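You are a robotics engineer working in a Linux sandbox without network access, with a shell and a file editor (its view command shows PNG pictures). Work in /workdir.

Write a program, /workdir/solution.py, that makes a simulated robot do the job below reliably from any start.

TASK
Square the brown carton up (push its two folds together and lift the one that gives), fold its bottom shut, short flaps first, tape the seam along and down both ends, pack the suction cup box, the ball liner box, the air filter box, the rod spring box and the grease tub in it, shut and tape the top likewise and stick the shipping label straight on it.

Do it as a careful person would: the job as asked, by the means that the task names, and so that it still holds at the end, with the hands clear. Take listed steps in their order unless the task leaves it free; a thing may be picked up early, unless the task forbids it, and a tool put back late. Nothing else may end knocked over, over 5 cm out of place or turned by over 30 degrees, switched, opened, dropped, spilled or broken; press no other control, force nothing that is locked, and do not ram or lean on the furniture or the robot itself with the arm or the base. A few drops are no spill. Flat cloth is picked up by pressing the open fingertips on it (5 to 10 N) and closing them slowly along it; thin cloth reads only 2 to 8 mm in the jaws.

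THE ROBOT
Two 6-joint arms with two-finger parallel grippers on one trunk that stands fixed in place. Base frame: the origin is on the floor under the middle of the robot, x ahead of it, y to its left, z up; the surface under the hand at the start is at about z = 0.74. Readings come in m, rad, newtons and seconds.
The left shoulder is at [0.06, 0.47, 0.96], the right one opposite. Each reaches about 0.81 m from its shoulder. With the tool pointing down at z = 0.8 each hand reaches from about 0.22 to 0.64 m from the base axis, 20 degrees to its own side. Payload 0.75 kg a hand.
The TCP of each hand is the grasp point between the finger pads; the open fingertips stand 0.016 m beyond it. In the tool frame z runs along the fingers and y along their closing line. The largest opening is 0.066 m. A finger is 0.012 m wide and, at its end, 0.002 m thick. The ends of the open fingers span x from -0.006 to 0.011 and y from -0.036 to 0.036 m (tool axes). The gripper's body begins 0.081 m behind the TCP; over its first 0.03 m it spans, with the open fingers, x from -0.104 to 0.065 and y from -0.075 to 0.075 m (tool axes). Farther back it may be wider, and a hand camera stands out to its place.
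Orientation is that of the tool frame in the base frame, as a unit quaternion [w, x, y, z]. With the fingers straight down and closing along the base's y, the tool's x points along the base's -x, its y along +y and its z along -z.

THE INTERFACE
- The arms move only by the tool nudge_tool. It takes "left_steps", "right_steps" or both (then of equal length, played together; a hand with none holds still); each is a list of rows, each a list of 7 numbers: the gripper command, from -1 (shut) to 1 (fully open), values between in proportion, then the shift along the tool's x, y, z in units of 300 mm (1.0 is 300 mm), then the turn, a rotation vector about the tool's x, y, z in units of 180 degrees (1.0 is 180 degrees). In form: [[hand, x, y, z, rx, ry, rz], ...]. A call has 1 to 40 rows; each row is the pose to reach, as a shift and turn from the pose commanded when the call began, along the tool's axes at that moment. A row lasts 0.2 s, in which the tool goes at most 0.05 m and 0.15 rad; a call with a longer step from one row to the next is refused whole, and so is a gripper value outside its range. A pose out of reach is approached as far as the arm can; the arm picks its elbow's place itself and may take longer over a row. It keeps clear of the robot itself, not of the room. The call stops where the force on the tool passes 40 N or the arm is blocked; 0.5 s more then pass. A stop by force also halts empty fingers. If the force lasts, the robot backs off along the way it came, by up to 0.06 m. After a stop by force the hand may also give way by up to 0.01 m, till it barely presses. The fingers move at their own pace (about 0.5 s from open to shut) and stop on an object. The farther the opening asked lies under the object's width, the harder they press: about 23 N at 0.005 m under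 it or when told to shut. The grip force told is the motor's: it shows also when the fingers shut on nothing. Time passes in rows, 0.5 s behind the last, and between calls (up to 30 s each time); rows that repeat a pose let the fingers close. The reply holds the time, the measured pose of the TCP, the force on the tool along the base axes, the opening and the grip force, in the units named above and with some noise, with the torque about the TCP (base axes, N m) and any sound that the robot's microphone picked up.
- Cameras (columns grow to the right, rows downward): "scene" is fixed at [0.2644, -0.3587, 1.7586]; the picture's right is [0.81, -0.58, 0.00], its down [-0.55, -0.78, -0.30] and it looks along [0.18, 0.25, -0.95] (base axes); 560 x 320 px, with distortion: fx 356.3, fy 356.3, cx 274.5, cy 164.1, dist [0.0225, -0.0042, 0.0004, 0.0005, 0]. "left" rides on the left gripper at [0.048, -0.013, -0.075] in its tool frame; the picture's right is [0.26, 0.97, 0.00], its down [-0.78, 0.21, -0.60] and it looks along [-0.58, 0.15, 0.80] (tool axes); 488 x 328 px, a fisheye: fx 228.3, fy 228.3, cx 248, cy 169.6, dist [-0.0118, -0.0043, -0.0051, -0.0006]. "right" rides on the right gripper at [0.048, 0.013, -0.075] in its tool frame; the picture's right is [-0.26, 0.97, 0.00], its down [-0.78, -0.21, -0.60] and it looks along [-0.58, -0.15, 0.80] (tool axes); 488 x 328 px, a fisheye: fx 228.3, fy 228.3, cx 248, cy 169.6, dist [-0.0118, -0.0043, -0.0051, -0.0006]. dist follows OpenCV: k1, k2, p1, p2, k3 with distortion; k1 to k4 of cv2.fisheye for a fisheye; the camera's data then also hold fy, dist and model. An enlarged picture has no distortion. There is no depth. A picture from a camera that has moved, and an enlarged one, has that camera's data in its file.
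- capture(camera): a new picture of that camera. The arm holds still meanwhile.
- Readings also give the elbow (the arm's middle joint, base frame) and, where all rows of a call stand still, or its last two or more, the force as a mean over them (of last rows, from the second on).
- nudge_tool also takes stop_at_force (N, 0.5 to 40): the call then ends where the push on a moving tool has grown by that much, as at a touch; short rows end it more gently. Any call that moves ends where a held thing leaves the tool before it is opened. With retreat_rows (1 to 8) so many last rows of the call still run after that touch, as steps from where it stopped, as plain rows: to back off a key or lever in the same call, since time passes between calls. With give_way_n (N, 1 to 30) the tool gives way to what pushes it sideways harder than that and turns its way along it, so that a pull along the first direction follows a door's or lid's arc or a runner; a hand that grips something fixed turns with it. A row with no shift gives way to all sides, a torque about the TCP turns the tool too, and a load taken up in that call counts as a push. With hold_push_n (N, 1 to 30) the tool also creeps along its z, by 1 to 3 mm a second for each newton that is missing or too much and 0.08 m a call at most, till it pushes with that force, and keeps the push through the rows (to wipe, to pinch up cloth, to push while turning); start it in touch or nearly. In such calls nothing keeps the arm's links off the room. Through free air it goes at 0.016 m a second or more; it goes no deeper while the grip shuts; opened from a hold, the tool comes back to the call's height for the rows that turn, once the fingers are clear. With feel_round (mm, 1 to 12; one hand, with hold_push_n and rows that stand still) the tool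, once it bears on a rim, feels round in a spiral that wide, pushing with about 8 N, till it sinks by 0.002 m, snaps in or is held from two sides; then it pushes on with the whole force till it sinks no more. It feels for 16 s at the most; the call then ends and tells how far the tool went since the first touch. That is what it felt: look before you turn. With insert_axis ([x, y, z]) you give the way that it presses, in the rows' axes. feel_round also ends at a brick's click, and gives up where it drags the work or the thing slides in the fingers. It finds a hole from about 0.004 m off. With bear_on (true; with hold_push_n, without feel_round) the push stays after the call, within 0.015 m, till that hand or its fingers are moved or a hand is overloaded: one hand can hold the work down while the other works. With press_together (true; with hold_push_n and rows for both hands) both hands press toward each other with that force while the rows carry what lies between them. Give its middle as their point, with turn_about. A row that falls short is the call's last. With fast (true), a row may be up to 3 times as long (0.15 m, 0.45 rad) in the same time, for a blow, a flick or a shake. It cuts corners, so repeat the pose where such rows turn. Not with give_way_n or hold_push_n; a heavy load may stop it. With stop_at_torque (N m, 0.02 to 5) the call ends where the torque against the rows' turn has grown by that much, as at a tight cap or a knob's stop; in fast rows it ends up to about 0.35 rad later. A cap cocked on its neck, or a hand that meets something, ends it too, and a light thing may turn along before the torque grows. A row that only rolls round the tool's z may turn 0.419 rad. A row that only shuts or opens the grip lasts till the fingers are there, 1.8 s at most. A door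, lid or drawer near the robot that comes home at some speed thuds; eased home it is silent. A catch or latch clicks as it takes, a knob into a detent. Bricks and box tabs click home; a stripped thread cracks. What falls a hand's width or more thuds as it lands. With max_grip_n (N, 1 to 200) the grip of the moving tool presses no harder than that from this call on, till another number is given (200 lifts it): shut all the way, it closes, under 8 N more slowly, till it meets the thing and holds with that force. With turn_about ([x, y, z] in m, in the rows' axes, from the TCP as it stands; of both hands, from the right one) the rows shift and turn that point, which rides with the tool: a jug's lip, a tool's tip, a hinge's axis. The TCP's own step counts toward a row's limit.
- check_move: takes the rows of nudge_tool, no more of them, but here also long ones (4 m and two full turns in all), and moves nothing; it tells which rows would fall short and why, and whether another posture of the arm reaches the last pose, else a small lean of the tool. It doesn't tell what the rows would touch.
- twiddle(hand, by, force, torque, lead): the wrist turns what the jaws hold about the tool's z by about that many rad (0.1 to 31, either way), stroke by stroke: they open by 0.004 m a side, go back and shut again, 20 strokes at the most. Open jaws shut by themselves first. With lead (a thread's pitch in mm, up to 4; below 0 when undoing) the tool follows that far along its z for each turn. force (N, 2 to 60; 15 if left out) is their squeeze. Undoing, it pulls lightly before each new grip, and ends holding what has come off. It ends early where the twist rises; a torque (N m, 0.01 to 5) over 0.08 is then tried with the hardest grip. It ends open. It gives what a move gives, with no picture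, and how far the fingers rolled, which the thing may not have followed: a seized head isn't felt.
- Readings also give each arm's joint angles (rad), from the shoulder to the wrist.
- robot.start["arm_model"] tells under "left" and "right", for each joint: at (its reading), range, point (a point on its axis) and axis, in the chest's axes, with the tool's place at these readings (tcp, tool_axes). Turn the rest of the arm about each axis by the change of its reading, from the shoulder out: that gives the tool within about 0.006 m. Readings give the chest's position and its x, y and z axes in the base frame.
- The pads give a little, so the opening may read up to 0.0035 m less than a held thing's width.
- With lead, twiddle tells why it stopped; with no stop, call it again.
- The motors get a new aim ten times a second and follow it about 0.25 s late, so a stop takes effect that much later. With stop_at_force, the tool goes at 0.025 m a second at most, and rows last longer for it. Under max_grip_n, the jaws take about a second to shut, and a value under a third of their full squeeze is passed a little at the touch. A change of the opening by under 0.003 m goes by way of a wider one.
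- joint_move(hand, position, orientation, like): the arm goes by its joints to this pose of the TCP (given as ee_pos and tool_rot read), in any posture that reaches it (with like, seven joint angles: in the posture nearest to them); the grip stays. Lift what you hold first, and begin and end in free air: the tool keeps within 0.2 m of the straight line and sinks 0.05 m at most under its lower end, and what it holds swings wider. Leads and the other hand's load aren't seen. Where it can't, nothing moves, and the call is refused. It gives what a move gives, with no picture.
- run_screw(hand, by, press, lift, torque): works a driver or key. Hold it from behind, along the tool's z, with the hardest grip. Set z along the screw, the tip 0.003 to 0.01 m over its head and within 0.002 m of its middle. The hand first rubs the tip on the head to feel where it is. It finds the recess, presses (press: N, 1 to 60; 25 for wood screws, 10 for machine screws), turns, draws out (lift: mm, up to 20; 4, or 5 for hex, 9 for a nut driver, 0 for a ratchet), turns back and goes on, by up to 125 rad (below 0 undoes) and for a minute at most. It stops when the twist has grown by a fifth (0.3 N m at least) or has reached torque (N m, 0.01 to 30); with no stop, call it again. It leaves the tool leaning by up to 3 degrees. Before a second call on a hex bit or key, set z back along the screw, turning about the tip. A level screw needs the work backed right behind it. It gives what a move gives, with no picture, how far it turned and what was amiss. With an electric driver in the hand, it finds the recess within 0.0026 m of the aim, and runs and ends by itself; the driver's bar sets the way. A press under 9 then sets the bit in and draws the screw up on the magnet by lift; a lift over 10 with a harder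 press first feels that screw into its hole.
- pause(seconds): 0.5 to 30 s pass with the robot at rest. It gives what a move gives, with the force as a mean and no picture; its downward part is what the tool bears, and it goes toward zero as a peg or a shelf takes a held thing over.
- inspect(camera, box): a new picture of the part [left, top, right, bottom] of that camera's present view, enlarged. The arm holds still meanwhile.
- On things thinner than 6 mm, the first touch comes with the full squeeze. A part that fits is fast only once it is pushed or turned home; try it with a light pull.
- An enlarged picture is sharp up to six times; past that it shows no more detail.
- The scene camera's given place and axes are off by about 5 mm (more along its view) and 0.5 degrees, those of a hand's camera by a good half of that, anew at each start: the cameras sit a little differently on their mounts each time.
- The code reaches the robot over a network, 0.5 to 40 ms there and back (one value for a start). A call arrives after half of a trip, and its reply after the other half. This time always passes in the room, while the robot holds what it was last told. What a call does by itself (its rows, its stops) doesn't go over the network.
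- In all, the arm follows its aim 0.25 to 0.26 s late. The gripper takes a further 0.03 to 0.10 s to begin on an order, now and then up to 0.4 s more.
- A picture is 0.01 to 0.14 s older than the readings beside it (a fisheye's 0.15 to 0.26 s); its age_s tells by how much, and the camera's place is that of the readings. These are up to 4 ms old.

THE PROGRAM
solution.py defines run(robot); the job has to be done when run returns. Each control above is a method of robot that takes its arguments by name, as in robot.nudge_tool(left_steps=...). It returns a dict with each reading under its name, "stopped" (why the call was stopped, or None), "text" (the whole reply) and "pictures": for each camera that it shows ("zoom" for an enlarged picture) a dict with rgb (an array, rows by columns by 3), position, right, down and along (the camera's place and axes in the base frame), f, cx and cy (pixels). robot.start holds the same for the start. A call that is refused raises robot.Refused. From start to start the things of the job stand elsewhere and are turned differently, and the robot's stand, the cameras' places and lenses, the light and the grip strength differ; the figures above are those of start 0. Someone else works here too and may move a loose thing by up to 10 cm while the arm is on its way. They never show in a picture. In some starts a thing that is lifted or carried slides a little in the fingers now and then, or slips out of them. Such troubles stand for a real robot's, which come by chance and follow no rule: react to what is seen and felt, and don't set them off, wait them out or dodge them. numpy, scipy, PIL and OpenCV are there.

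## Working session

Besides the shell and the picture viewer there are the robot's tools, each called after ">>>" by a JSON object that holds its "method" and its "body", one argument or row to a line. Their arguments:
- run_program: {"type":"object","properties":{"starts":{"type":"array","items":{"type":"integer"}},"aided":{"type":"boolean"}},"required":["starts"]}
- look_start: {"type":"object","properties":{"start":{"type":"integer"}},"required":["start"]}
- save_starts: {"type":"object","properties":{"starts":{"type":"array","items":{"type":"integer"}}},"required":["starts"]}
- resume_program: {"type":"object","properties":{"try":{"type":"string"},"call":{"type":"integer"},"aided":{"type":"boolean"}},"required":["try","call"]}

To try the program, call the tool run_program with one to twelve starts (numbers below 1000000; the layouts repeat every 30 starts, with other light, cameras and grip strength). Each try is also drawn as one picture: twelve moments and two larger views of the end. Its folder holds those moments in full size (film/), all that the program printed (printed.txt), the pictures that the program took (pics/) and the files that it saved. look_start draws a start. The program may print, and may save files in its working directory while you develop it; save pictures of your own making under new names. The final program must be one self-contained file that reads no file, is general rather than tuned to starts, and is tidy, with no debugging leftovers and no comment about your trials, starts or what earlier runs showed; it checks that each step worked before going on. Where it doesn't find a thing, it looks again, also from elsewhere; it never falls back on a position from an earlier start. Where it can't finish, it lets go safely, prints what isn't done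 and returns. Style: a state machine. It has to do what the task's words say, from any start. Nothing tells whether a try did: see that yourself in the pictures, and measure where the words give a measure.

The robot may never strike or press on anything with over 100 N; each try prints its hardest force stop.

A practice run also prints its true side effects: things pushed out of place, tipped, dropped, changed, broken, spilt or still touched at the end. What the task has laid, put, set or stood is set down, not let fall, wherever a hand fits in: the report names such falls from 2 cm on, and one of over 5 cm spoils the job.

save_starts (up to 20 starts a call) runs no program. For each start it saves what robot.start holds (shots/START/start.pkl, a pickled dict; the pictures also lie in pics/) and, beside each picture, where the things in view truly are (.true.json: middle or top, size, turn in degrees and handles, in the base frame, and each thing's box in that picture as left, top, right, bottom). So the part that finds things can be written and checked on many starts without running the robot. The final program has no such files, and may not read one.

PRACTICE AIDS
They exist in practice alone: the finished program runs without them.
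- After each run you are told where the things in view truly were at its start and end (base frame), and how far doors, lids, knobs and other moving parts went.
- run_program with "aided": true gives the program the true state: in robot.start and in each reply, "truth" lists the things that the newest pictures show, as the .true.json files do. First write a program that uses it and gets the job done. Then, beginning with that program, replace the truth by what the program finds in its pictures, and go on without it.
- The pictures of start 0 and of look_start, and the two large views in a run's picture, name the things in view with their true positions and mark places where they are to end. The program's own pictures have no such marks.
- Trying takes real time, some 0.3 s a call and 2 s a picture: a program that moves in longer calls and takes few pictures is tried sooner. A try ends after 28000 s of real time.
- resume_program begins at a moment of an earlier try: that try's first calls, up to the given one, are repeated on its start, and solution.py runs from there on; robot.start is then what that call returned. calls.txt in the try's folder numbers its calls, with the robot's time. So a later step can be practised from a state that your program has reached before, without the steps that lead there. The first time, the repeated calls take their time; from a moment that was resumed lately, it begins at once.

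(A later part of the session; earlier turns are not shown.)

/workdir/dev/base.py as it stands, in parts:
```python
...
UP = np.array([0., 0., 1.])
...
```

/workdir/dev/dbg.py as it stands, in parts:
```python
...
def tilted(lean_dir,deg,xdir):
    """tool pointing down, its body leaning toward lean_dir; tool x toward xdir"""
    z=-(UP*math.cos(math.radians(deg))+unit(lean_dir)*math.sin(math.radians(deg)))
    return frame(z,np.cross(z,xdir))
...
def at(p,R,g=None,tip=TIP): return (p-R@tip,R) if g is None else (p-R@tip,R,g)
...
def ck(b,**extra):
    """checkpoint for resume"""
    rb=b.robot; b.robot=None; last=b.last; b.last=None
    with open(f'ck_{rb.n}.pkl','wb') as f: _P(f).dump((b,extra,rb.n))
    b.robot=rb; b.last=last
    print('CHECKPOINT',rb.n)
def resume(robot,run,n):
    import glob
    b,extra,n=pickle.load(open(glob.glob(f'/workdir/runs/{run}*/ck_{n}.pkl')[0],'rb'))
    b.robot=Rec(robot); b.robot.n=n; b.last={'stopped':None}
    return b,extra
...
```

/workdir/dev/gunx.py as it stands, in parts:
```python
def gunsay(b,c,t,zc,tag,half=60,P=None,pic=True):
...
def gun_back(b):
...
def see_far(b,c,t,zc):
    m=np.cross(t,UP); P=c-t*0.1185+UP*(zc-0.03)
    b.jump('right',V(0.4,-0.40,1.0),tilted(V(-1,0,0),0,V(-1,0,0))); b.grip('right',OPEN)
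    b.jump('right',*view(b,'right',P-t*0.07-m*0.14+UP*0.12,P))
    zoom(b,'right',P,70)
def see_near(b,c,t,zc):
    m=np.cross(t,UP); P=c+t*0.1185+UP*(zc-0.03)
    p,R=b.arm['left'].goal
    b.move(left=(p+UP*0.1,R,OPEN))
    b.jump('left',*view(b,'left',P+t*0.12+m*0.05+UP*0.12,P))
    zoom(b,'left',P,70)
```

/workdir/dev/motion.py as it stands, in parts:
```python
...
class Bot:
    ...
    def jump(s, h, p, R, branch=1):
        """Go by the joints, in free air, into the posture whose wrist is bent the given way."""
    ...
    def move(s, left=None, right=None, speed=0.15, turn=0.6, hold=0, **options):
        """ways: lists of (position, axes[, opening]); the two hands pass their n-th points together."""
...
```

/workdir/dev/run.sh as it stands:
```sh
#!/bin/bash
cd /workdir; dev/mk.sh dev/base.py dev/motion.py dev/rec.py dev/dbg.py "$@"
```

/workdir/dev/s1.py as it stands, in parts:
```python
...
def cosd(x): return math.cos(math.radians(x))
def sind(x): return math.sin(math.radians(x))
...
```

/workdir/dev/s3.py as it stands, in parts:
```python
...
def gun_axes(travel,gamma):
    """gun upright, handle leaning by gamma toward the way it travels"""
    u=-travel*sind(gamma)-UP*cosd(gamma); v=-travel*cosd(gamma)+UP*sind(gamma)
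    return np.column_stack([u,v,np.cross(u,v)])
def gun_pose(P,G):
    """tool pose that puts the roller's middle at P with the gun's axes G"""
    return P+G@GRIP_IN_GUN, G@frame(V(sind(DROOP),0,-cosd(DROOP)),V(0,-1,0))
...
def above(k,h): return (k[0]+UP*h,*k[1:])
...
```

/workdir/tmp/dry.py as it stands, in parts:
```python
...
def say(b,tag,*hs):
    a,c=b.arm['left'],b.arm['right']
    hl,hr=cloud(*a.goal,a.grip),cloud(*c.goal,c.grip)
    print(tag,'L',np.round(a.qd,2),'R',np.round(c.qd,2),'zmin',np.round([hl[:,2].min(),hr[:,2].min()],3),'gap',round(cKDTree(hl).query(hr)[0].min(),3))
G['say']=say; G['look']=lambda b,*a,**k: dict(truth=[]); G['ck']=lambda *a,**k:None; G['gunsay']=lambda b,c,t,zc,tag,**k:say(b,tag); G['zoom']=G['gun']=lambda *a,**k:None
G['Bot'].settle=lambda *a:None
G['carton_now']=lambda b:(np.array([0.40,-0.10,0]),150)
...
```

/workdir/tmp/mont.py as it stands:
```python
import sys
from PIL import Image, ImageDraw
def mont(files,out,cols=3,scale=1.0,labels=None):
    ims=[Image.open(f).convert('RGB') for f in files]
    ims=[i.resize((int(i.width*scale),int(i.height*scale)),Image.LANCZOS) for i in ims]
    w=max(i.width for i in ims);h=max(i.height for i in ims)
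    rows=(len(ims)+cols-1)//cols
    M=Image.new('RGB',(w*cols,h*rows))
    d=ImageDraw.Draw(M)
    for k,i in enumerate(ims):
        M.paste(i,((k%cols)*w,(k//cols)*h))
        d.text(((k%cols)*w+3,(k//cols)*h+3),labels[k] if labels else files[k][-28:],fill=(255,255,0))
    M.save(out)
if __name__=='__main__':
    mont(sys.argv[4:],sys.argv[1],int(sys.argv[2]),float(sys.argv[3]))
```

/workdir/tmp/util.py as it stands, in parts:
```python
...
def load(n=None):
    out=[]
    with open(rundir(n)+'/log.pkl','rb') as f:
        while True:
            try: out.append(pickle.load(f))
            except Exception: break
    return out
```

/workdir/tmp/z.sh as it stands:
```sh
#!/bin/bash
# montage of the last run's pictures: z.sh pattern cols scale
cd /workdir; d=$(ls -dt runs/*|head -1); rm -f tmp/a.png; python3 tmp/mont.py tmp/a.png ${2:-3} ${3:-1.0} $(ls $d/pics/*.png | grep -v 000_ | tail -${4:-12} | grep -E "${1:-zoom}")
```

View /workdir/tmp/a.png

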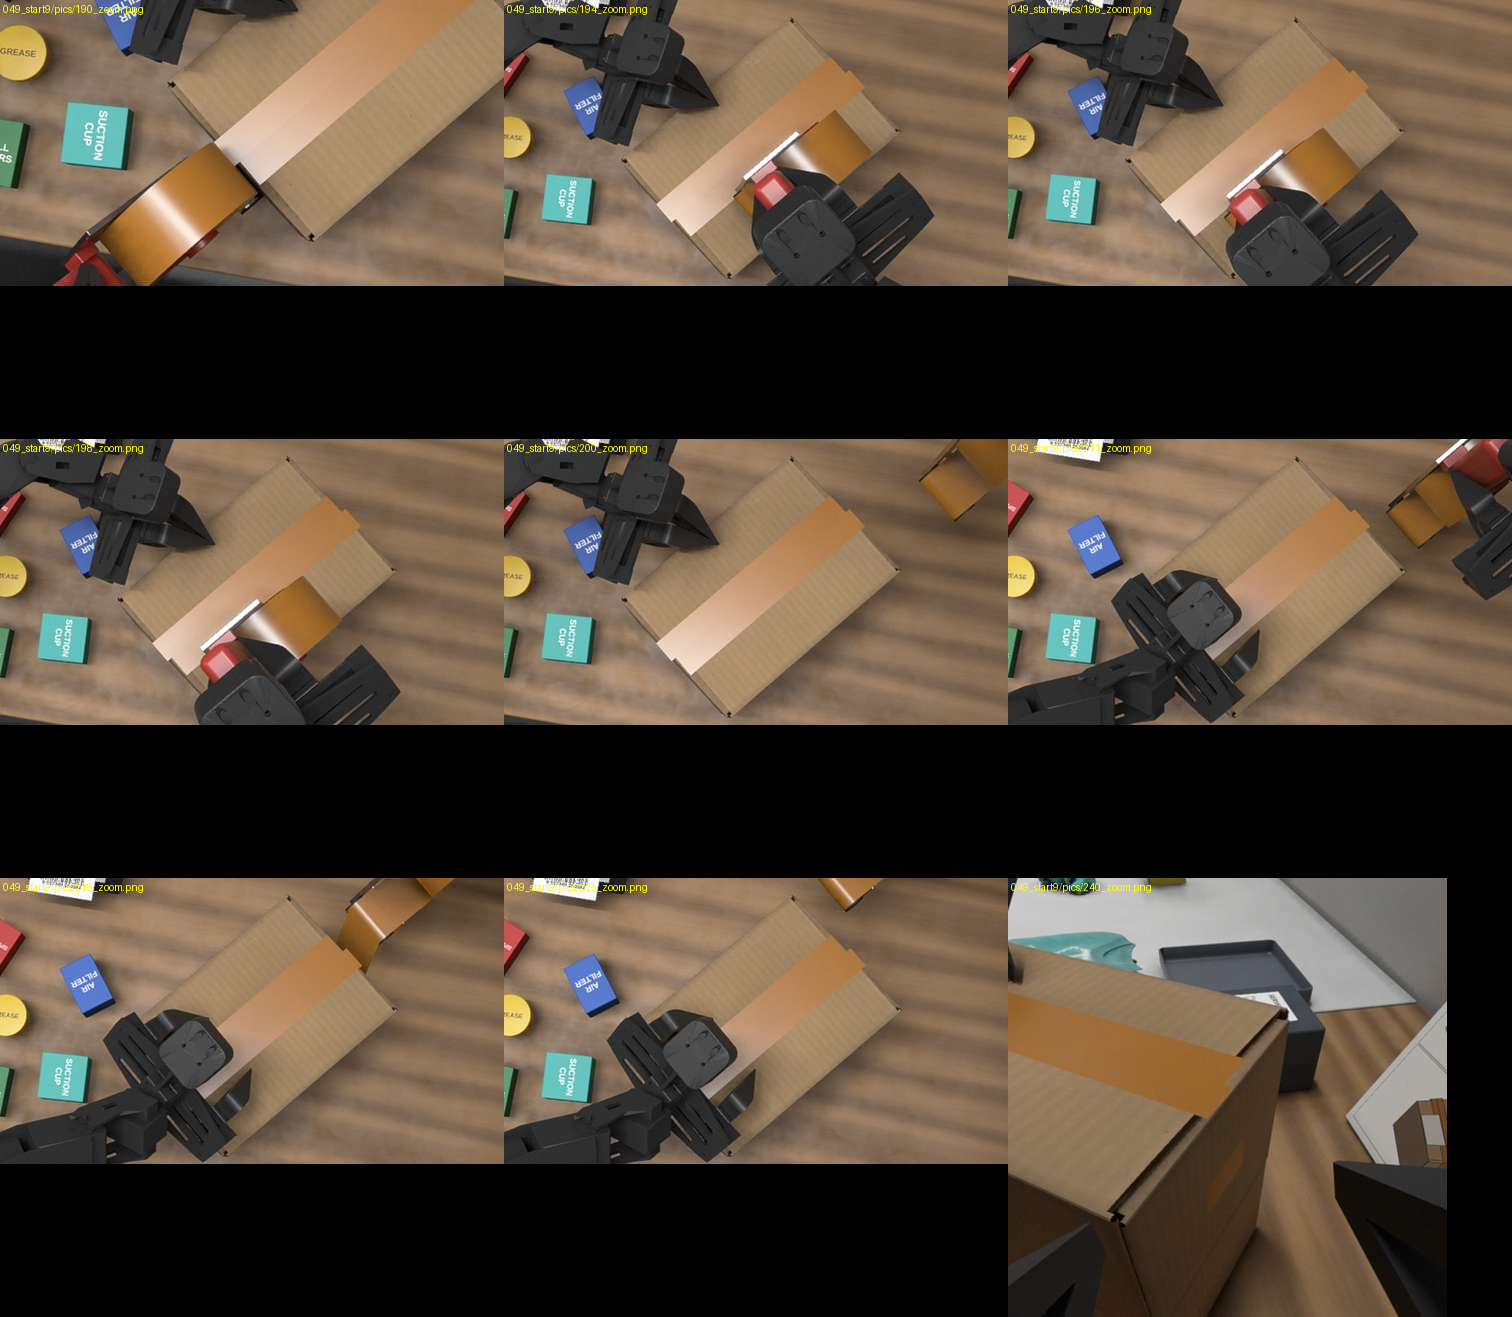

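```bash
cd /workdir; cat tmp/util.py; python3 - <<'E'
import sys; sys.path.insert(0,'tmp')
import pickle,glob
for d in sorted(glob.glob('runs/0*')):
    try: f=open(d+'/log.pkl','rb')
    except: continue
    i=0; out=[]
    while True:
        try: n,k,r=pickle.load(f)
        except Exception: break
        h=[l for l in r.get('text','').split('\n') if 'heard' in l]
        if h: out.append((i,h[0]))
        i+=1
    if out: print(d,out)
E
cut -c1-200 runs/049_start9/printed.txt | head -22; python3 tmp/mont.py tmp/a.png 2 1.6 runs/049_start9/pics/{218,240}_zoom.png
```

```text
import sys,pickle,glob,os
sys.path.insert(0,'/workdir/dev'); sys.path.insert(0,'/workdir/tmp')
def rundir(n=None):
    if n is None: return sorted(glob.glob('/workdir/runs/*'),key=lambda d:(int(os.path.basename(d).split('_')[0]),d))[-1]
    return glob.glob(f'/workdir/runs/{int(n):03d}_*')[0] if str(n).isdigit() else n
def load(n=None):
    out=[]
    with open(rundir(n)+'/log.pkl','rb') as f:
        while True:
            try: out.append(pickle.load(f))
            except Exception: break
    return out
runs/042_start9 [(7, 'heard: rip, rip'), (18, 'heard: rip, rip, rip, rip'), (21, 'heard: rip, rip, rip, rip')]
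runs/043_start9 [(3, 'heard: rip')]
runs/045_start9 [(21, 'heard: snap')]
runs/046_start9 [(0, 'heard: snap')]
runs/047_start9 [(0, 'heard: snap')]
runs/049_start9 [(1, 'heard: snap'), (23, 'heard: rip'), (26, 'heard: snap')]
#149 off r p [ 0.437 -0.199  1.176] err [ 0.3 -1.  -2.2] [ 0.1  0.4 -0.6] F [-5. -2. -9.] w 0.0218 
     roller [-80. -51.  58.] T [ 0.14 -0.01 -0.06] ['heard: snap']
#150 top r p [ 0.34  -0.118  1.131] err [ 3.  -3.3 12.5] [ 1.5 -1.1 -0.2] F [-1. -4.  2.] w 0.0218 
     roller [ 46. -44.  13.] T [-0.04  0.06  0.05] carton [0.406, -0.111, 0.916] -40.0 gun in tool [ 0.042 -0.018  0.03 ] -30.0 92 []
#152 lift r p [ 0.321 -0.103  1.146] err [-0.3 -1.6 -2.8] [ 0.   0.4 -0.3] F [-2. -5. -7.] w 0.0217 
     roller [ 70. -52.  27.] T [0.15 0.06 0.06] carton [0.406, -0.111, 0.916] -40.0 gun in tool [ 0.041 -0.017  0.03 ] -44.0 89 []
#154 lift2 r p [ 0.307 -0.091  1.176] err [ 0.7 -2.5 -2.6] [ 0.4  0.4 -0.5] F [-1. -6. -9.] w 0.0217 
     roller [ 90. -51.  57.] T [0.18 0.08 0.08] carton [0.406, -0.111, 0.916] -40.0 gun in tool [ 0.041 -0.018  0.031] -42.0 90 []
#156 away r p [ 0.519 -0.269  1.195] err [ 0.4 -2.2 -3.1] [-0.1  0.  -0.8] F [-7. -1. -9.] w 0.0217 
     roller [-182.  -52.   77.] T [ 0.07 -0.03 -0.13] carton [0.406, -0.111, 0.916] -40.0 gun in tool [ 0.04  -0.016  0.031] -44.0 90 []
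#162 hold l p [ 0.362 -0.08   0.945] err [ 3.5 -8.9 35.3] [-3.1 -2.8 -1.2] F [ 1. -4. 17.] w 0.0657 
CHECKPOINT 162
#163 beside r p [ 0.501 -0.257  1.069] err [-1.1 -1.5  0.9] [-0.1 -0.2 -0.3] F [ 0.  0. -1.] w 0.0217 
     roller [-161.  -54.  -49.] T [0.03 0.19 0.03] []
#164 wall r p [ 0.465 -0.231  1.067] err [  8.9 -14.2  -0.7] [-1.1 -1.6 -1.1] F [11. -1. -3.] w 0.022 
     roller [-123.  -56.  -51.] T [-0.43 -0.48  0.14] []
#165 up r p [ 0.464 -0.231  1.102] err [  7.5 -13.5  -3.7] [-1.2 -0.9 -1.1] F [ 4. -3. -8.] w 0.0222 
     roller [-120.  -59.  -16.] T [-0.33 -0.6   0.05] []
#166 back r p [ 0.5   -0.257  1.103] err [-1.9 -1.  -3.3] [-0.1  0.5 -0.3] F [-7. -0. -7.] w 0.0217 
     roller [-159.  -55.  -15.] T [ 0.13 -0.01 -0.08] carton [0.406, -0.112, 0.916] -40.0 gun in tool [ 0.039 -0.017  0.033] -29.0 92 []
#168 away r p [ 0.511 -0.265  1.226] err [-1.1 -0.9 -2.2] [ 0.2  0.5 -0.4] F [-5. -0. -8.] w 0.0217 
     roller [-179.  -54.  108.] T [ 0.14 -0.04  0.02] []
```

View /workdir/tmp/a.png

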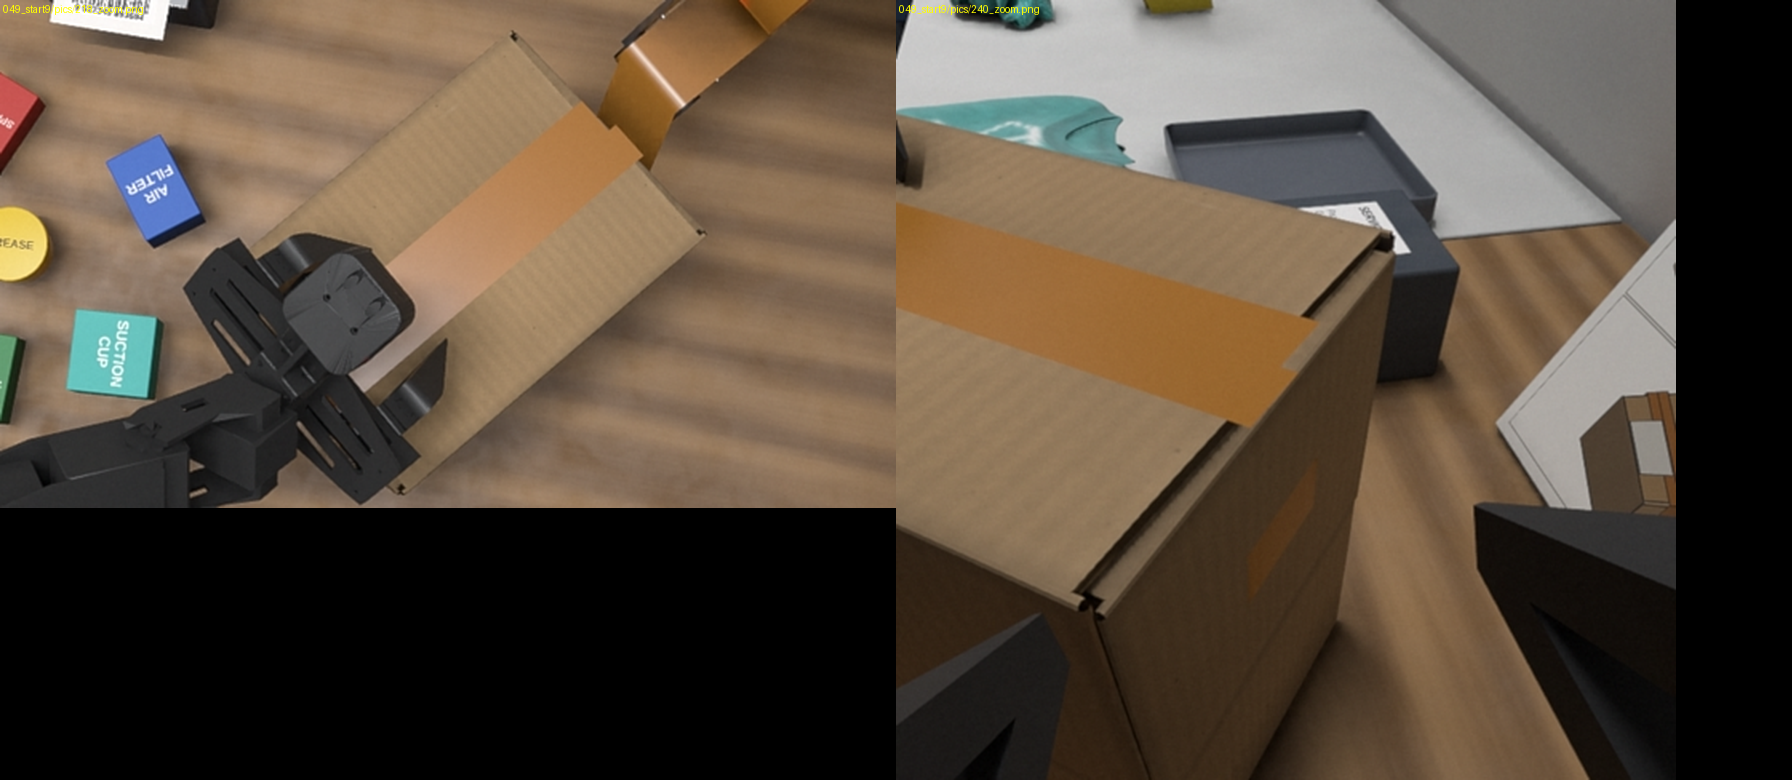

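```bash
cd /workdir; cat > dev/e14.py <<'E'
def run(robot):
    b,x=resume(robot,'049',162)
    c,t=x['c'],x['t']; zc=0.924; m=np.cross(t,UP)
    def roller(al,z,g,y=0): return gun_pose(c+t*al+m*y+UP*(zc+z),gun_axes(t,g))
    E,r=0.1185,0.0123
    def go(tag,keys,speed=0.04,quiet=False,**k):
        b.move(right=[roller(*x) for x in keys],speed=speed,turn=0.4,hold=1)
        if not quiet or 'heard' in b.last['text']: gunsay(b,c,t,zc,tag,pic=False)
        return 'rip' in b.last['text']
    go('beside',[(-0.17,0.02,8),(-0.16,-0.05,8)],speed=0.1,quiet=True)
    for z0,z1,trials in ((-0.05,-0.022,((8,0.012),(8,0.02),(8,0.03),(-8,0.012),(-8,0.03),(-18,0.03),(-28,0.03))),(-0.022,0.003,((-28,0.005),(-28,0.012),(-28,0.02),(-28,0.03)))):
        for g,d in trials:
            if go('on',[(-E-r-0.01,z0,g),(-E-r+d,z0,g)],quiet=True) | go(f'far {g} {d}',[(-E-r+d,z1,g)]): break
            go('off',[(-E-r-0.01,z1,g)],quiet=True)
    go('away',[(-E-r-0.02,0.0,-20),(-E-r-0.05,0.11,10)],speed=0.1)
    d=m*cosd(30)+t*sind(30); Rh=tilted(d,55,d)
    def hold(h): return at(c+t*0.0+m*0.05+UP*(zc+h),Rh,0.0)
    p,R=b.arm['left'].goal
    b.move(left=[(p+UP*0.05,R),(p+UP*0.08+t*0.05+m*0.12,R)],speed=0.08)
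    b.jump('left',*above(hold(0.05),0.03)[:2]); b.move(left=hold(0.02)); b.move(left=hold(-0.025),speed=0.03,hold=1); say(b,'hold','left')
    go('over',[(0,0.08,25),(E+0.05,0.05,50),(E+0.04,-0.005,54)],speed=0.1)
    ck(b,c=c,t=t)
    for z0,z1,trials in ((0.0,-0.022,((54,0.005),(54,0.012),(54,0.02),(54,0.03),(64,0.02))),(-0.022,-0.047,((50,0.012),(50,0.02),(54,0.02),(54,0.03),(64,0.02)))):
        for g,d in trials:
            if go('on',[(E+r+0.015,z0,g),(E+r-d,z0,g)],quiet=True) | go(f'near {g} {d}',[(E+r-d,z1,g)]): break
            go('off',[(E+r+0.015,z1,g)],quiet=True)
    for g in (42,34,26,18): go(f'cut{g}',[(E+r-0.006,-0.045,g)])
    for k in (0.02,0.04,0.06,0.08): go(f'off{k}',[(E+r+k,-0.045,25)])
    go('up',[(E+0.09,0.08,40)],speed=0.1); see_near(b,c,t,zc)
E
dev/run.sh dev/s1.py dev/s2.py dev/s3.py dev/gunx.py dev/e14.py; python3 tmp/dry.py | tail -4
```

```text
built
off0.04 L [ 0.74  0.84  1.04  1.03  0.94 -1.52] R [ 1.48  0.24  1.5  -0.91  0.98  0.77] zmin [0.896 1.051] gap 0.145
off0.06 L [ 0.74  0.84  1.04  1.03  0.94 -1.52] R [ 1.52  0.28  1.44 -0.91  1.02  0.78] zmin [0.896 1.051] gap 0.16
off0.08 L [ 0.74  0.84  1.04  1.03  0.94 -1.52] R [ 1.55  0.33  1.38 -0.91  1.06  0.79] zmin [0.896 1.051] gap 0.176
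up L [ 0.74  0.84  1.04  1.03  0.94 -1.52] R [ 1.67  0.59  0.66 -0.99  1.52  0.32] zmin [0.896 1.15 ] gap 0.264
```

>>> {"method": "resume_program", "body": {
  "try": "049_start9",
  "call": 162,
  "aided": true
}}

```text
start 9: the program ran to its end; ended at 292 s after 31 calls; force stops 0; side effects: kit gun is still touched; picture: runs/050_start9/film.png
truly, at the start (base frame, m): suction cup box middle [0.324, 0.103, 0.76], turned -176.0 degrees; brown carton inside top [0.365, -0.095, 0.823], turned -90.0 degrees; ball liner box middle [0.295, 0.19, 0.755], turned -90.0 degrees; air filter box middle [0.44, 0.096, 0.76], turned 127.0 degrees; rod spring box middle [0.471, 0.218, 0.754], turned 67.0 degrees; grease tub middle [0.386, 0.185, 0.759], turned -86.0 degrees; shipping label middle [0.59, 0.14, 0.815], turned -90.0 degrees; brown carton front bottom flap middle [0.319, -0.095, 0.742], turned to 0.0 degrees (shut 90.0, open 0.0); brown carton left bottom flap middle [0.323, -0.06, 0.748], turned to 0.0 degrees (shut 90.0, open 0.0); brown carton back bottom flap middle [0.319, -0.255, 0.751], turned to 0.0 degrees (shut 90.0, open 0.0); brown carton left wall middle [0.41, -0.06, 0.748], turned to 2.0 degrees (shut 90.0, open 0.0); brown carton back wall middle [0.41, -0.255, 0.751], turned to 178.0 degrees (shut 90.0, open 0.0); brown carton left top flap middle [0.497, -0.06, 0.748], turned to 0.0 degrees (shut 90.0, open 0.0); brown carton front top flap middle [0.501, -0.095, 0.742], turned to 0.0 degrees (shut 90.0, open 0.0); brown carton back top flap middle [0.501, -0.255, 0.751], turned to 0.0 degrees (shut 90.0, open 0.0); folded teal t-shirt middle [0.386, 0.41, 0.791], turned -90.0 degrees
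truly, at the end (base frame, m): brown carton middle [0.356, -0.173, 0.871], turned -40.0 degrees; suction cup box middle [0.324, 0.103, 0.76], turned -176.0 degrees; brown carton inside top [0.409, -0.111, 0.916], turned -40.0 degrees; ball liner box middle [0.295, 0.19, 0.755], turned -90.0 degrees; air filter box middle [0.44, 0.096, 0.76], turned 127.0 degrees; rod spring box middle [0.471, 0.218, 0.754], turned 67.0 degrees; grease tub middle [0.386, 0.185, 0.759], turned -86.0 degrees; shipping label middle [0.59, 0.14, 0.815], turned -90.0 degrees; red tape gun middle [0.205, 0.056, 1.145], turned -39.0 degrees; brown carton left wall middle [0.317, -0.033, 0.871], turned to 91.9 degrees (shut 90.0, open 0.0); brown carton left bottom flap middle [0.349, -0.059, 0.918], turned to 90.0 degrees (shut 90.0, open 0.0); brown carton left top flap middle [0.317, -0.033, 0.784], turned to -0.0 degrees (shut 90.0, open 0.0); brown carton back bottom flap middle [0.431, -0.076, 0.922], turned to 90.3 degrees (shut 90.0, open 0.0); brown carton back wall middle [0.457, -0.045, 0.871], turned to 88.1 degrees (shut 90.0, open 0.0); brown carton front bottom flap middle [0.382, -0.142, 0.922], turned to 89.7 degrees (shut 90.0, open 0.0); brown carton back top flap middle [0.457, -0.045, 0.78], turned to 0.2 degrees (shut 90.0, open 0.0)
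truly, parts that move: brown carton front bottom flap turns from 90 (shut) to 0 (open) degrees: 0 at the start, 0 to 90.2 on the way, 89.7 at the end; brown carton left bottom flap turns from 90 (shut) to 0 (open) degrees: 0 at the start, 0 to 90 on the way, 90 at the end; brown carton back bottom flap turns from 90 (shut) to 0 (open) degrees: 0 at the start, 0 to 90.3 on the way, 90.3 at the end; brown carton left wall turns from 90 (shut) to 0 (open) degrees: 2 at the start, 2 to 91.9 on the way, 91.9 at the end; brown carton back wall turns from 90 (shut) to 0 (open) degrees: 178 at the start, 88.1 to 178 on the way, 88.1 at the end; brown carton left top flap turns from 90 (shut) to 0 (open) degrees: 0 at the start, 0 to 0 on the way, -0 at the end; brown carton front top flap turns from 90 (shut) to 0 (open) degrees: 0 at the start, 0 to 0 on the way, 0 at the end; brown carton back top flap turns from 90 (shut) to 0 (open) degrees: 0 at the start, 0 to 0.2 on the way, 0.2 at the end
#165 far 8 0.012 r p [ 0.507 -0.196  1.09 ] err [ 3.8 -7.4 -6.3] [-0.9 -0.3 -0.4] F [ 3. -1. -8.] w 0.0217 
     roller [-129.   -5.  -28.] T [-0.15 -0.4   0.03] []
#167 far -28 0.005 r p [ 0.597 -0.269  1.071] err [ 1.7 -3.  -7.3] [-1.   0.2 -0.6] F [ 4.  0. -7.] w 0.0217 
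     roller [-130.   -2.   -5.] T [-0.1  -0.29 -0.02] []
#168 away r p [ 0.547 -0.226  1.226] err [ 0.9 -1.7 -2.3] [ 0.3  0.5 -0.8] F [ 5.  1. -1.] w 0.0217 
     roller [-181.   -1.  108.] T [0.04 0.22 0.08] []
#173 hold l p [ 0.44  -0.065  0.942] err [ 2.4 -4.6 30.8] [-3.  -1.   0.5] F [-0.  0. 14.] w 0.0 
#174 over r p [0.182 0.08  1.062] err [-0.2 -0.5  1.2] [ 1.2  1.5 -0.2] F [-1.  1. -2.] w 0.0217 
     roller [163.  -1.  -8.] T [ 0.11  0.33 -0.03] []
CHECKPOINT 174
#176 near 54 0.005 r p [0.204 0.061 1.045] err [-3.   0.7  1.2] [ 1.7  1.1 -0.1] F [-2.  0. -2.] w 0.0217 
     roller [133.  -0. -25.] T [ 0.27  0.31 -0.06] []
#178 near 50 0.012 r p [0.212 0.051 1.027] err [-8.1  2.5 -0. ] [1.9 1.3 0.6] F [-2.  2. -1.] w 0.0218 
     roller [132.  -0. -52.] T [ 0.24  0.47 -0.08] []
#179 cut42 r p [0.229 0.041 1.041] err [-4.   2.3 -4.1] [1.  0.8 0.1] F [-1. 10. -5.] w 0.0218 
     roller [133.   0. -51.] T [ 0.16  0.15 -0.03] []
#180 cut34 r p [0.244 0.027 1.055] err [-6.9  3.8 -2.7] [0.8 0.9 0.5] F [-2.  9. -4.] w 0.0218 
     roller [136.  -1. -49.] T [ 0.24  0.24 -0.09] []
#181 cut26 r p [0.262 0.012 1.065] err [-8.9  5.3 -1. ] [0.9 0.8 0.6] F [-0.  8. -4.] w 0.0218 
     roller [139.  -1. -47.] T [ 0.35  0.22 -0.01] []
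#182 cut18 r p [ 0.279 -0.004  1.076] err [-12.    6.7   4.1] [1.9 0.5 1.3] F [-2.  6. -2.] w 0.0218 
     roller [144.   2. -42.] T [0.45 0.3  0.06] []
#183 off0.02 r p [0.253 0.02  1.065] err [-0.6 -0.8 -2.2] [ 0.6  0.7 -0.4] F [-1. -8. -5.] w 0.0218 
     roller [154.  -1. -48.] T [0.13 0.23 0.06] []
#184 off0.04 r p [0.238 0.034 1.065] err [ 0.4 -0.2 -2.2] [ 0.8  0.7 -0.4] F [ 1. -7. -6.] w 0.0218 
     roller [174.   0. -48.] T [0.14 0.23 0.09] []
#185 off0.06 r p [0.222 0.045 1.066] err [-0.8 -1.4 -0.9] [ 0.6  0.6 -0.3] F [ 1. -8. -6.] w 0.0218 
     roller [193.  -1. -47.] T [0.13 0.17 0.06] []
#186 off0.08 r p [0.208 0.059 1.067] err [ 0.7 -0.4 -0.2] [ 0.8  0.9 -0.5] F [ 1. -8. -6.] w 0.0218 
     roller [214.  -0. -46.] T [0.19 0.09 0.05] []
#187 up r p [0.172 0.088 1.174] err [-0.9 -0.5  0.8] [1.  1.1 0.3] F [  1. -12. -10.] w 0.0218 
     roller [213.  -0.  78.] T [0.28 0.27 0.06] []
```

```bash
cd /workdir; cut -c1-150 runs/050_start9/printed.txt | head -24; tmp/z.sh zoom 3 0.9 2
```

```text
#165 far 8 0.012 r p [ 0.507 -0.196  1.09 ] err [ 3.8 -7.4 -6.3] [-0.9 -0.3 -0.4] F [ 3. -1. -8.] w 0.0217 
     roller [-129.   -5.  -28.] T [-0.15 -0.4   0.03] []
#167 far -28 0.005 r p [ 0.597 -0.269  1.071] err [ 1.7 -3.  -7.3] [-1.   0.2 -0.6] F [ 4.  0. -7.] w 0.0217 
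     roller [-130.   -2.   -5.] T [-0.1  -0.29 -0.02] []
#168 away r p [ 0.547 -0.226  1.226] err [ 0.9 -1.7 -2.3] [ 0.3  0.5 -0.8] F [ 5.  1. -1.] w 0.0217 
     roller [-181.   -1.  108.] T [0.04 0.22 0.08] []
#173 hold l p [ 0.44  -0.065  0.942] err [ 2.4 -4.6 30.8] [-3.  -1.   0.5] F [-0.  0. 14.] w 0.0 
#174 over r p [0.182 0.08  1.062] err [-0.2 -0.5  1.2] [ 1.2  1.5 -0.2] F [-1.  1. -2.] w 0.0217 
     roller [163.  -1.  -8.] T [ 0.11  0.33 -0.03] []
CHECKPOINT 174
#176 near 54 0.005 r p [0.204 0.061 1.045] err [-3.   0.7  1.2] [ 1.7  1.1 -0.1] F [-2.  0. -2.] w 0.0217 
     roller [133.  -0. -25.] T [ 0.27  0.31 -0.06] []
#178 near 50 0.012 r p [0.212 0.051 1.027] err [-8.1  2.5 -0. ] [1.9 1.3 0.6] F [-2.  2. -1.] w 0.0218 
     roller [132.  -0. -52.] T [ 0.24  0.47 -0.08] []
#179 cut42 r p [0.229 0.041 1.041] err [-4.   2.3 -4.1] [1.  0.8 0.1] F [-1. 10. -5.] w 0.0218 
     roller [133.   0. -51.] T [ 0.16  0.15 -0.03] []
#180 cut34 r p [0.244 0.027 1.055] err [-6.9  3.8 -2.7] [0.8 0.9 0.5] F [-2.  9. -4.] w 0.0218 
     roller [136.  -1. -49.] T [ 0.24  0.24 -0.09] []
#181 cut26 r p [0.262 0.012 1.065] err [-8.9  5.3 -1. ] [0.9 0.8 0.6] F [-0.  8. -4.] w 0.0218 
     roller [139.  -1. -47.] T [ 0.35  0.22 -0.01] []
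#182 cut18 r p [ 0.279 -0.004  1.076] err [-12.    6.7   4.1] [1.9 0.5 1.3] F [-2.  6. -2.] w 0.0218 
     roller [144.   2. -42.] T [0.45 0.3  0.06] []
#183 off0.02 r p [0.253 0.02  1.065] err [-0.6 -0.8 -2.2] [ 0.6  0.7 -0.4] F [-1. -8. -5.] w 0.0218 
     roller [154.  -1. -48.] T [0.13 0.23 0.06] []
```

View /workdir/tmp/a.png

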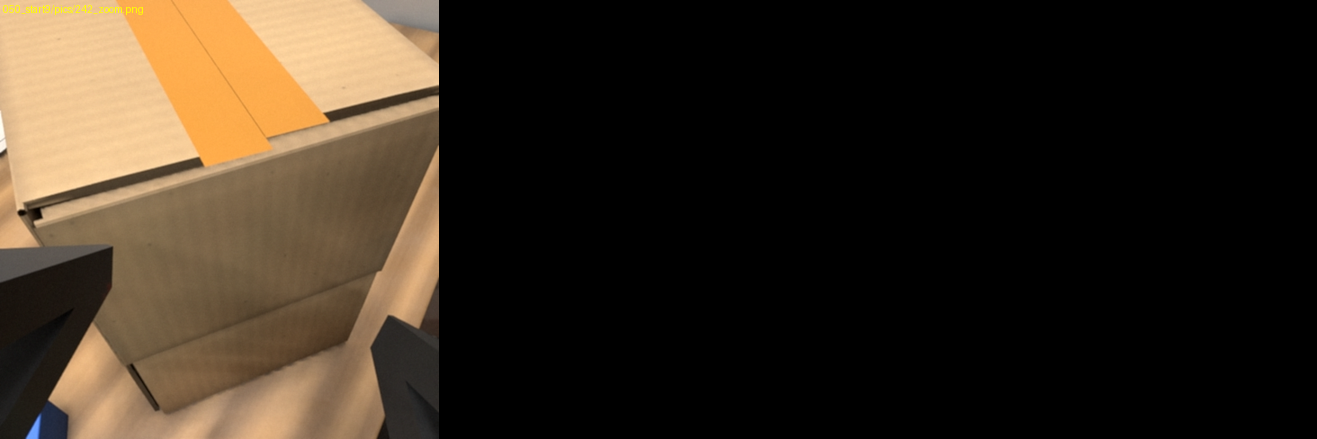

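```bash
cd /workdir; sed -i "s/return 'rip' in b.last\['text'\]/return 'heard: rip' in b.last['text']/" dev/e14.py; cat >> dev/dbg.py <<'E'
import sys
def quiet():
    sys.stdout=open('out.txt','w',buffering=1)
E
sed -i "s/^    b,x=resume(robot,'049',162)/    quiet(); b,x=resume(robot,'049',162)/" dev/e14.py; dev/run.sh dev/s1.py dev/s2.py dev/s3.py dev/gunx.py dev/e14.py; cat > tmp/o.sh <<'E'
#!/bin/bash
cd /workdir; d=$(ls -dt runs/*|head -1); cut -c1-${1:-170} $d/out.txt
E
chmod +x tmp/o.sh
```

```text
built
```

>>> {"method": "resume_program", "body": {
  "try": "049_start9",
  "call": 162,
  "aided": true
}}

```text
start 9: the program ran to its end; ended at 355 s after 66 calls; force stops 0; side effects: kit gun is still touched; picture: runs/051_start9/film.png
truly, at the start (base frame, m): suction cup box middle [0.324, 0.103, 0.76], turned -176.0 degrees; brown carton inside top [0.365, -0.095, 0.823], turned -90.0 degrees; ball liner box middle [0.295, 0.19, 0.755], turned -90.0 degrees; air filter box middle [0.44, 0.096, 0.76], turned 127.0 degrees; rod spring box middle [0.471, 0.218, 0.754], turned 67.0 degrees; grease tub middle [0.386, 0.185, 0.759], turned -86.0 degrees; shipping label middle [0.59, 0.14, 0.815], turned -90.0 degrees; brown carton front bottom flap middle [0.319, -0.095, 0.742], turned to 0.0 degrees (shut 90.0, open 0.0); brown carton left bottom flap middle [0.323, -0.06, 0.748], turned to 0.0 degrees (shut 90.0, open 0.0); brown carton back bottom flap middle [0.319, -0.255, 0.751], turned to 0.0 degrees (shut 90.0, open 0.0); brown carton left wall middle [0.41, -0.06, 0.748], turned to 2.0 degrees (shut 90.0, open 0.0); brown carton back wall middle [0.41, -0.255, 0.751], turned to 178.0 degrees (shut 90.0, open 0.0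); brown carton left top flap middle [0.497, -0.06, 0.748], turned to 0.0 degrees (shut 90.0, open 0.0); brown carton front top flap middle [0.501, -0.095, 0.742], turned to 0.0 degrees (shut 90.0, open 0.0); brown carton back top flap middle [0.501, -0.255, 0.751], turned to 0.0 degrees (shut 90.0, open 0.0); folded teal t-shirt middle [0.386, 0.41, 0.791], turned -90.0 degrees
truly, at the end (base frame, m): brown carton middle [0.351, -0.176, 0.871], turned -39.0 degrees; suction cup box middle [0.324, 0.103, 0.76], turned -176.0 degrees; brown carton inside top [0.403, -0.112, 0.916], turned -39.0 degrees; ball liner box middle [0.295, 0.19, 0.755], turned -90.0 degrees; air filter box middle [0.44, 0.096, 0.76], turned 127.0 degrees; rod spring box middle [0.471, 0.218, 0.754], turned 67.0 degrees; grease tub middle [0.386, 0.185, 0.759], turned -86.0 degrees; shipping label middle [0.59, 0.14, 0.815], turned -90.0 degrees; red tape gun middle [0.208, 0.062, 1.14], turned -30.0 degrees; brown carton left wall middle [0.309, -0.037, 0.871], turned to 91.9 degrees (shut 90.0, open 0.0); brown carton left bottom flap middle [0.342, -0.062, 0.918], turned to 90.0 degrees (shut 90.0, open 0.0); brown carton left top flap middle [0.309, -0.037, 0.784], turned to -0.0 degrees (shut 90.0, open 0.0); brown carton back bottom flap middle [0.424, -0.076, 0.922], turned to 90.3 degrees (shut 90.0, open 0.0); brown carton back wall middle [0.449, -0.045, 0.871], turned to 88.1 degrees (shut 90.0, open 0.0); brown carton front bottom flap middle [0.377, -0.144, 0.922], turned to 89.7 degrees (shut 90.0, open 0.0); brown carton back top flap middle [0.449, -0.045, 0.78], turned to 0.1 degrees (shut 90.0, open 0.0)
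truly, parts that move: brown carton front bottom flap turns from 90 (shut) to 0 (open) degrees: 0 at the start, 0 to 90 on the way, 89.7 at the end; brown carton left bottom flap turns from 90 (shut) to 0 (open) degrees: 0 at the start, 0 to 90 on the way, 90 at the end; brown carton back bottom flap turns from 90 (shut) to 0 (open) degrees: 0 at the start, 0 to 90.3 on the way, 90.3 at the end; brown carton left wall turns from 90 (shut) to 0 (open) degrees: 2 at the start, 2 to 91.9 on the way, 91.9 at the end; brown carton back wall turns from 90 (shut) to 0 (open) degrees: 178 at the start, 88.1 to 178 on the way, 88.1 at the end; brown carton left top flap turns from 90 (shut) to 0 (open) degrees: 0 at the start, 0 to 0 on the way, -0 at the end; brown carton front top flap turns from 90 (shut) to 0 (open) degrees: 0 at the start, 0 to 0 on the way, 0 at the end; brown carton back top flap turns from 90 (shut) to 0 (open) degrees: 0 at the start, 0 to 0.1 on the way, 0.1 at the end
```

```bash
cd /workdir; tmp/o.sh | sed 's/ r p \[[^]]*\]//' | paste - - | sed 's/  */ /g'; tmp/z.sh zoom 1 0.9 2
```

```text
#165 far 8 0.012 err [ 4. -7.4 -6. ] [-0.9 -0.3 -0.4] F [ 3. -1. -8.] w 0.0217 	 roller [-130. -5. -28.] T [-0.15 -0.41 0.03] []
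#168 far 8 0.02 err [ 7.3 -11.6 -4.7] [-1.2 -0.2 -0.9] F [ 3. -3. -7.] w 0.0218 	 roller [-127. -7. -27.] T [-0.21 -0.46 0.08] []
#171 far 8 0.03 err [ 9.2 -14.4 -5.2] [-1.2 -0.9 -1.2] F [ 4. -3. -9.] w 0.022 	 roller [-122. -6. -27.] T [-0.3 -0.6 0.04] ['heard: rip']
#173 far -28 0.005 err [ 1.5 -2.7 -8.8] [-0.6 0.5 -0.6] F [ 2. 0. -7.] w 0.0218 	 roller [-129. -2. -6.] T [ 0.04 -0.16 0.02] []
#176 far -28 0.012 err [ 3.9 -8.6 -8.1] [-1.1 0.2 -1. ] F [ 3. -1. -8.] w 0.0218 	 roller [-129. -4. -6.] T [-0.15 -0.37 -0.01] []
#179 far -28 0.02 err [ 7.2 -13.8 -7.5] [-1.5 -0.2 -1.7] F [ 4. -2. -8.] w 0.0219 	 roller [-128. -5. -7.] T [-0.23 -0.54 -0.04] []
#182 far -28 0.03 err [ 9.4 -17.2 -7.5] [-1.6 -0.8 -1.8] F [ 5. -3. -9.] w 0.0221 	 roller [-123. -5. -8.] T [-0.36 -0.74 -0.05] []
#183 off err [-0.8 -2.6 -0.9] [-0.8 -0. -0.3] F [-10. -0. -7.] w 0.0219 	 roller [-143. -3. 1.] T [-0.08 -0.14 -0.03] ['heard: rip']
#184 away err [ 0.3 -2.5 -2. ] [-0.1 0.7 -0.8] F [ 0. -1. -8.] w 0.0217 	 roller [-181. -3. 108.] T [0.14 0.01 0.03] ['heard: snap']
#189 hold l p [ 0.441 -0.066 0.942] err [ 2.9 -5.4 30.7] [-3.1 -1.1 0.5] F [ 2. -1. 14.] w 0.0 	#190 over err [ 1.3 -0.8 1.4] [ 1.3 1.3 -0.3] F [ 0. -1. -1.] w 0.0217 
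 roller [162. 0. -8.] T [ 0.14 0.35 -0.07] []	CHECKPOINT 190
#192 near 54 0.005 err [-4.7 1. 0.4] [1.7 1.4 0.3] F [-0. -0. -1.] w 0.0217 	 roller [135. -1. -27.] T [ 0.13 0.36 -0.08] []
#195 near 54 0.012 err [-9.4 2.3 1.7] [1.8 1.5 0.5] F [-2. 1. -2.] w 0.0218 	 roller [133. -2. -25.] T [ 0.28 0.58 -0.09] []
#198 near 54 0.02 err [-13.2 3.7 1.3] [1.8 1.8 1. ] F [-4. 3. -2.] w 0.022 	 roller [130. -3. -27.] T [ 0.36 0.67 -0.16] []
#201 near 54 0.03 err [-15.2 5.4 0.8] [2.1 2. 1.4] F [-3. 3. -2.] w 0.0227 	 roller [123. -2. -28.] T [ 0.4 0.73 -0.12] []
#204 near 64 0.02 err [-9.6 3.2 1.3] [1.7 1.5 0.9] F [-3. 1. -1.] w 0.0227 	 roller [125. -1. -27.] T [ 0.35 0.43 -0.13] []
#207 near 50 0.012 err [-1.5 -0.2 1. ] [ 1.4 1.2 -0.3] F [-0. -0. -2.] w 0.0227 	 roller [125. -1. -50.] T [ 0.13 0.32 -0.07] []
#210 near 50 0.02 err [-6.5 2.5 2.1] [1.5 1.3 0.4] F [-2. 2. -2.] w 0.0227 	 roller [123. -1. -49.] T [ 0.31 0.47 -0.01] []
#212 on err [-8. 3.8 -5. ] [1. 1.4 0.5] F [-2. 10. -4.] w 0.0227 	 roller [124. -1. -31.] T [ 0.19 0.47 -0.08] ['heard: rip']
#213 near 54 0.02 err [-7.9 3.1 1. ] [1.8 1.2 0.5] F [-2. 1. -1.] w 0.0227 	 roller [124. 0. -51.] T [ 0.21 0.48 -0.11] []
#214 cut42 err [-2.3 2.2 -2.8] [ 0.8 1. -0.1] F [-1. 9. -5.] w 0.0227 	 roller [132. 0. -50.] T [ 0.23 0.13 -0.04] []
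#215 cut34 err [-3.4 1.5 -3.2] [0.5 0.7 0.3] F [ 0. 8. -3.] w 0.0226 	 roller [131. -1. -49.] T [ 0.09 0.22 -0.04] []
#216 cut26 err [-8. 4.4 0.4] [0.9 0.3 0.7] F [-1. 8. -2.] w 0.0226 	 roller [136. 0. -45.] T [ 0.15 0.13 -0.03] []
#217 cut18 err [-10.6 6.2 4.1] [1.6 0.7 1. ] F [-1. 9. -1.] w 0.0226 	 roller [142. 1. -42.] T [ 0.25 0.33 -0.06] []
#218 off0.02 err [ 0.1 -1.1 -1.9] [ 0.8 1. -0.5] F [-1. -7. -5.] w 0.0219 	 roller [154. -1. -48.] T [0.18 0.27 0.02] []
#219 off0.04 err [-0.7 -1.2 -1.6] [ 0.7 0.7 -0.4] F [ 0. -7. -6.] w 0.0219 	 roller [174. -2. -47.] T [0.13 0.26 0.04] []
#220 off0.06 err [ 0.2 -1.6 -1. ] [ 0.6 0.6 -0.4] F [-0. -7. -5.] w 0.0219 	 roller [193. -1. -47.] T [0.13 0.15 0.08] []
#221 off0.08 err [ 0.5 -1.2 -0.9] [ 0.7 0.9 -0.5] F [ 0. -8. -6.] w 0.0219 	 roller [213. -1. -47.] T [0.18 0.13 0. ] []
#222 up err [ 0.4 0.3 -0.4] [0.7 0.7 0.1] F [ 1. -11. -9.] w 0.0219 	 roller [211. 1. 78.] T [0.25 0.27 0.05] ['heard: snap']
```

View /workdir/tmp/a.png

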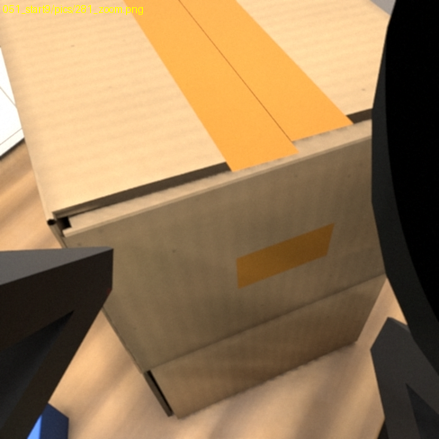

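```bash
cd /workdir; cat > dev/e14.py <<'E'
def run(robot):
    quiet(); b,x=resume(robot,'049',162)
    c,t=x['c'],x['t']; zc=0.924; m=np.cross(t,UP)
    def roller(al,z,g,y=0): return gun_pose(c+t*al+m*y+UP*(zc+z),gun_axes(t,g))
    E,r=0.1185,0.0123
    def go(tag,keys,speed=0.04,quiet=False,pic=False,**k):
        b.move(right=[roller(*x) for x in keys],speed=speed,turn=0.4,hold=1)
        if not quiet or 'heard' in b.last['text']: gunsay(b,c,t,zc,tag,pic=pic)
        return b.last['text'].count('heard')
    go('beside',[(-0.17,0.02,18),(-0.16,-0.065,12)],speed=0.1,quiet=True)
    go('on',[(-E-r+0.035,-0.065,12,0.004)],pic=True)
    for z in np.arange(-0.057,0.006,0.007): go(f'far {z:.3f}',[(-E-r+0.035,z,np.interp(z,[-0.065,-0.04],[12,18]),0.004)])
    go('off',[(-E-r-0.02,0.0,18)],pic=True); go('away',[(-E-r-0.05,0.11,10)],speed=0.1)
    d=m*cosd(30)+t*sind(30); Rh=tilted(d,55,d)
    def hold(h): return at(c+t*0.0+m*0.05+UP*(zc+h),Rh,0.0)
    p,R=b.arm['left'].goal
    b.move(left=[(p+UP*0.05,R),(p+UP*0.08+t*0.05+m*0.12,R)],speed=0.08)
    b.jump('left',*above(hold(0.05),0.03)[:2]); b.move(left=hold(0.02)); b.move(left=hold(-0.025),speed=0.03,hold=1)
    go('over',[(0,0.08,25),(E+0.05,0.05,50),(E+0.04,-0.005,82)],speed=0.1,pic=True)
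    ck(b,c=c,t=t); print()
    for dd in (0.012,0.024):
        go('on',[(E+r+0.01,-0.003,82),(E+r-dd,-0.003,82)])
        for z in np.arange(-0.012,-0.07,-0.008): go(f'near {dd} {z:.3f}',[(E+r-dd,z,82)])
        go('off',[(E+r+0.015,z,82)],pic=True)
    go('up',[(E+0.07,0.06,60),(0,0.1,20),(-0.15,0.1,10)],speed=0.1); see_near(b,c,t,zc)
    gun_back(b); see_far(b,c,t,zc)
E
dev/run.sh dev/s1.py dev/s2.py dev/s3.py dev/gunx.py dev/e14.py; sed -i "s/^G\['Bot'\].settle/G['quiet']=lambda:None; G['Bot'].settle/" tmp/dry.py; python3 tmp/dry.py | tail -4
```

```text
built
near 0.024 -0.060 L [ 0.74  0.84  1.04  1.03  0.94 -1.52] R [ 1.71  0.88  1.25 -1.5   1.5   0.67] zmin [0.896 0.857] gap 0.184
near 0.024 -0.068 L [ 0.74  0.84  1.04  1.03  0.94 -1.52] R [ 1.71  0.9   1.25 -1.51  1.5   0.68] zmin [0.896 0.849] gap 0.185
off L [ 0.74  0.84  1.04  1.03  0.94 -1.52] R [ 1.76  1.    1.03 -1.48  1.55  0.57] zmin [0.896 0.849] gap 0.22
up L [ 0.74  0.84  1.04  1.03  0.94 -1.52] R [ 0.44  0.14  1.09  0.24  1.07 -0.53] zmin [0.896 1.202] gap 0.213
```

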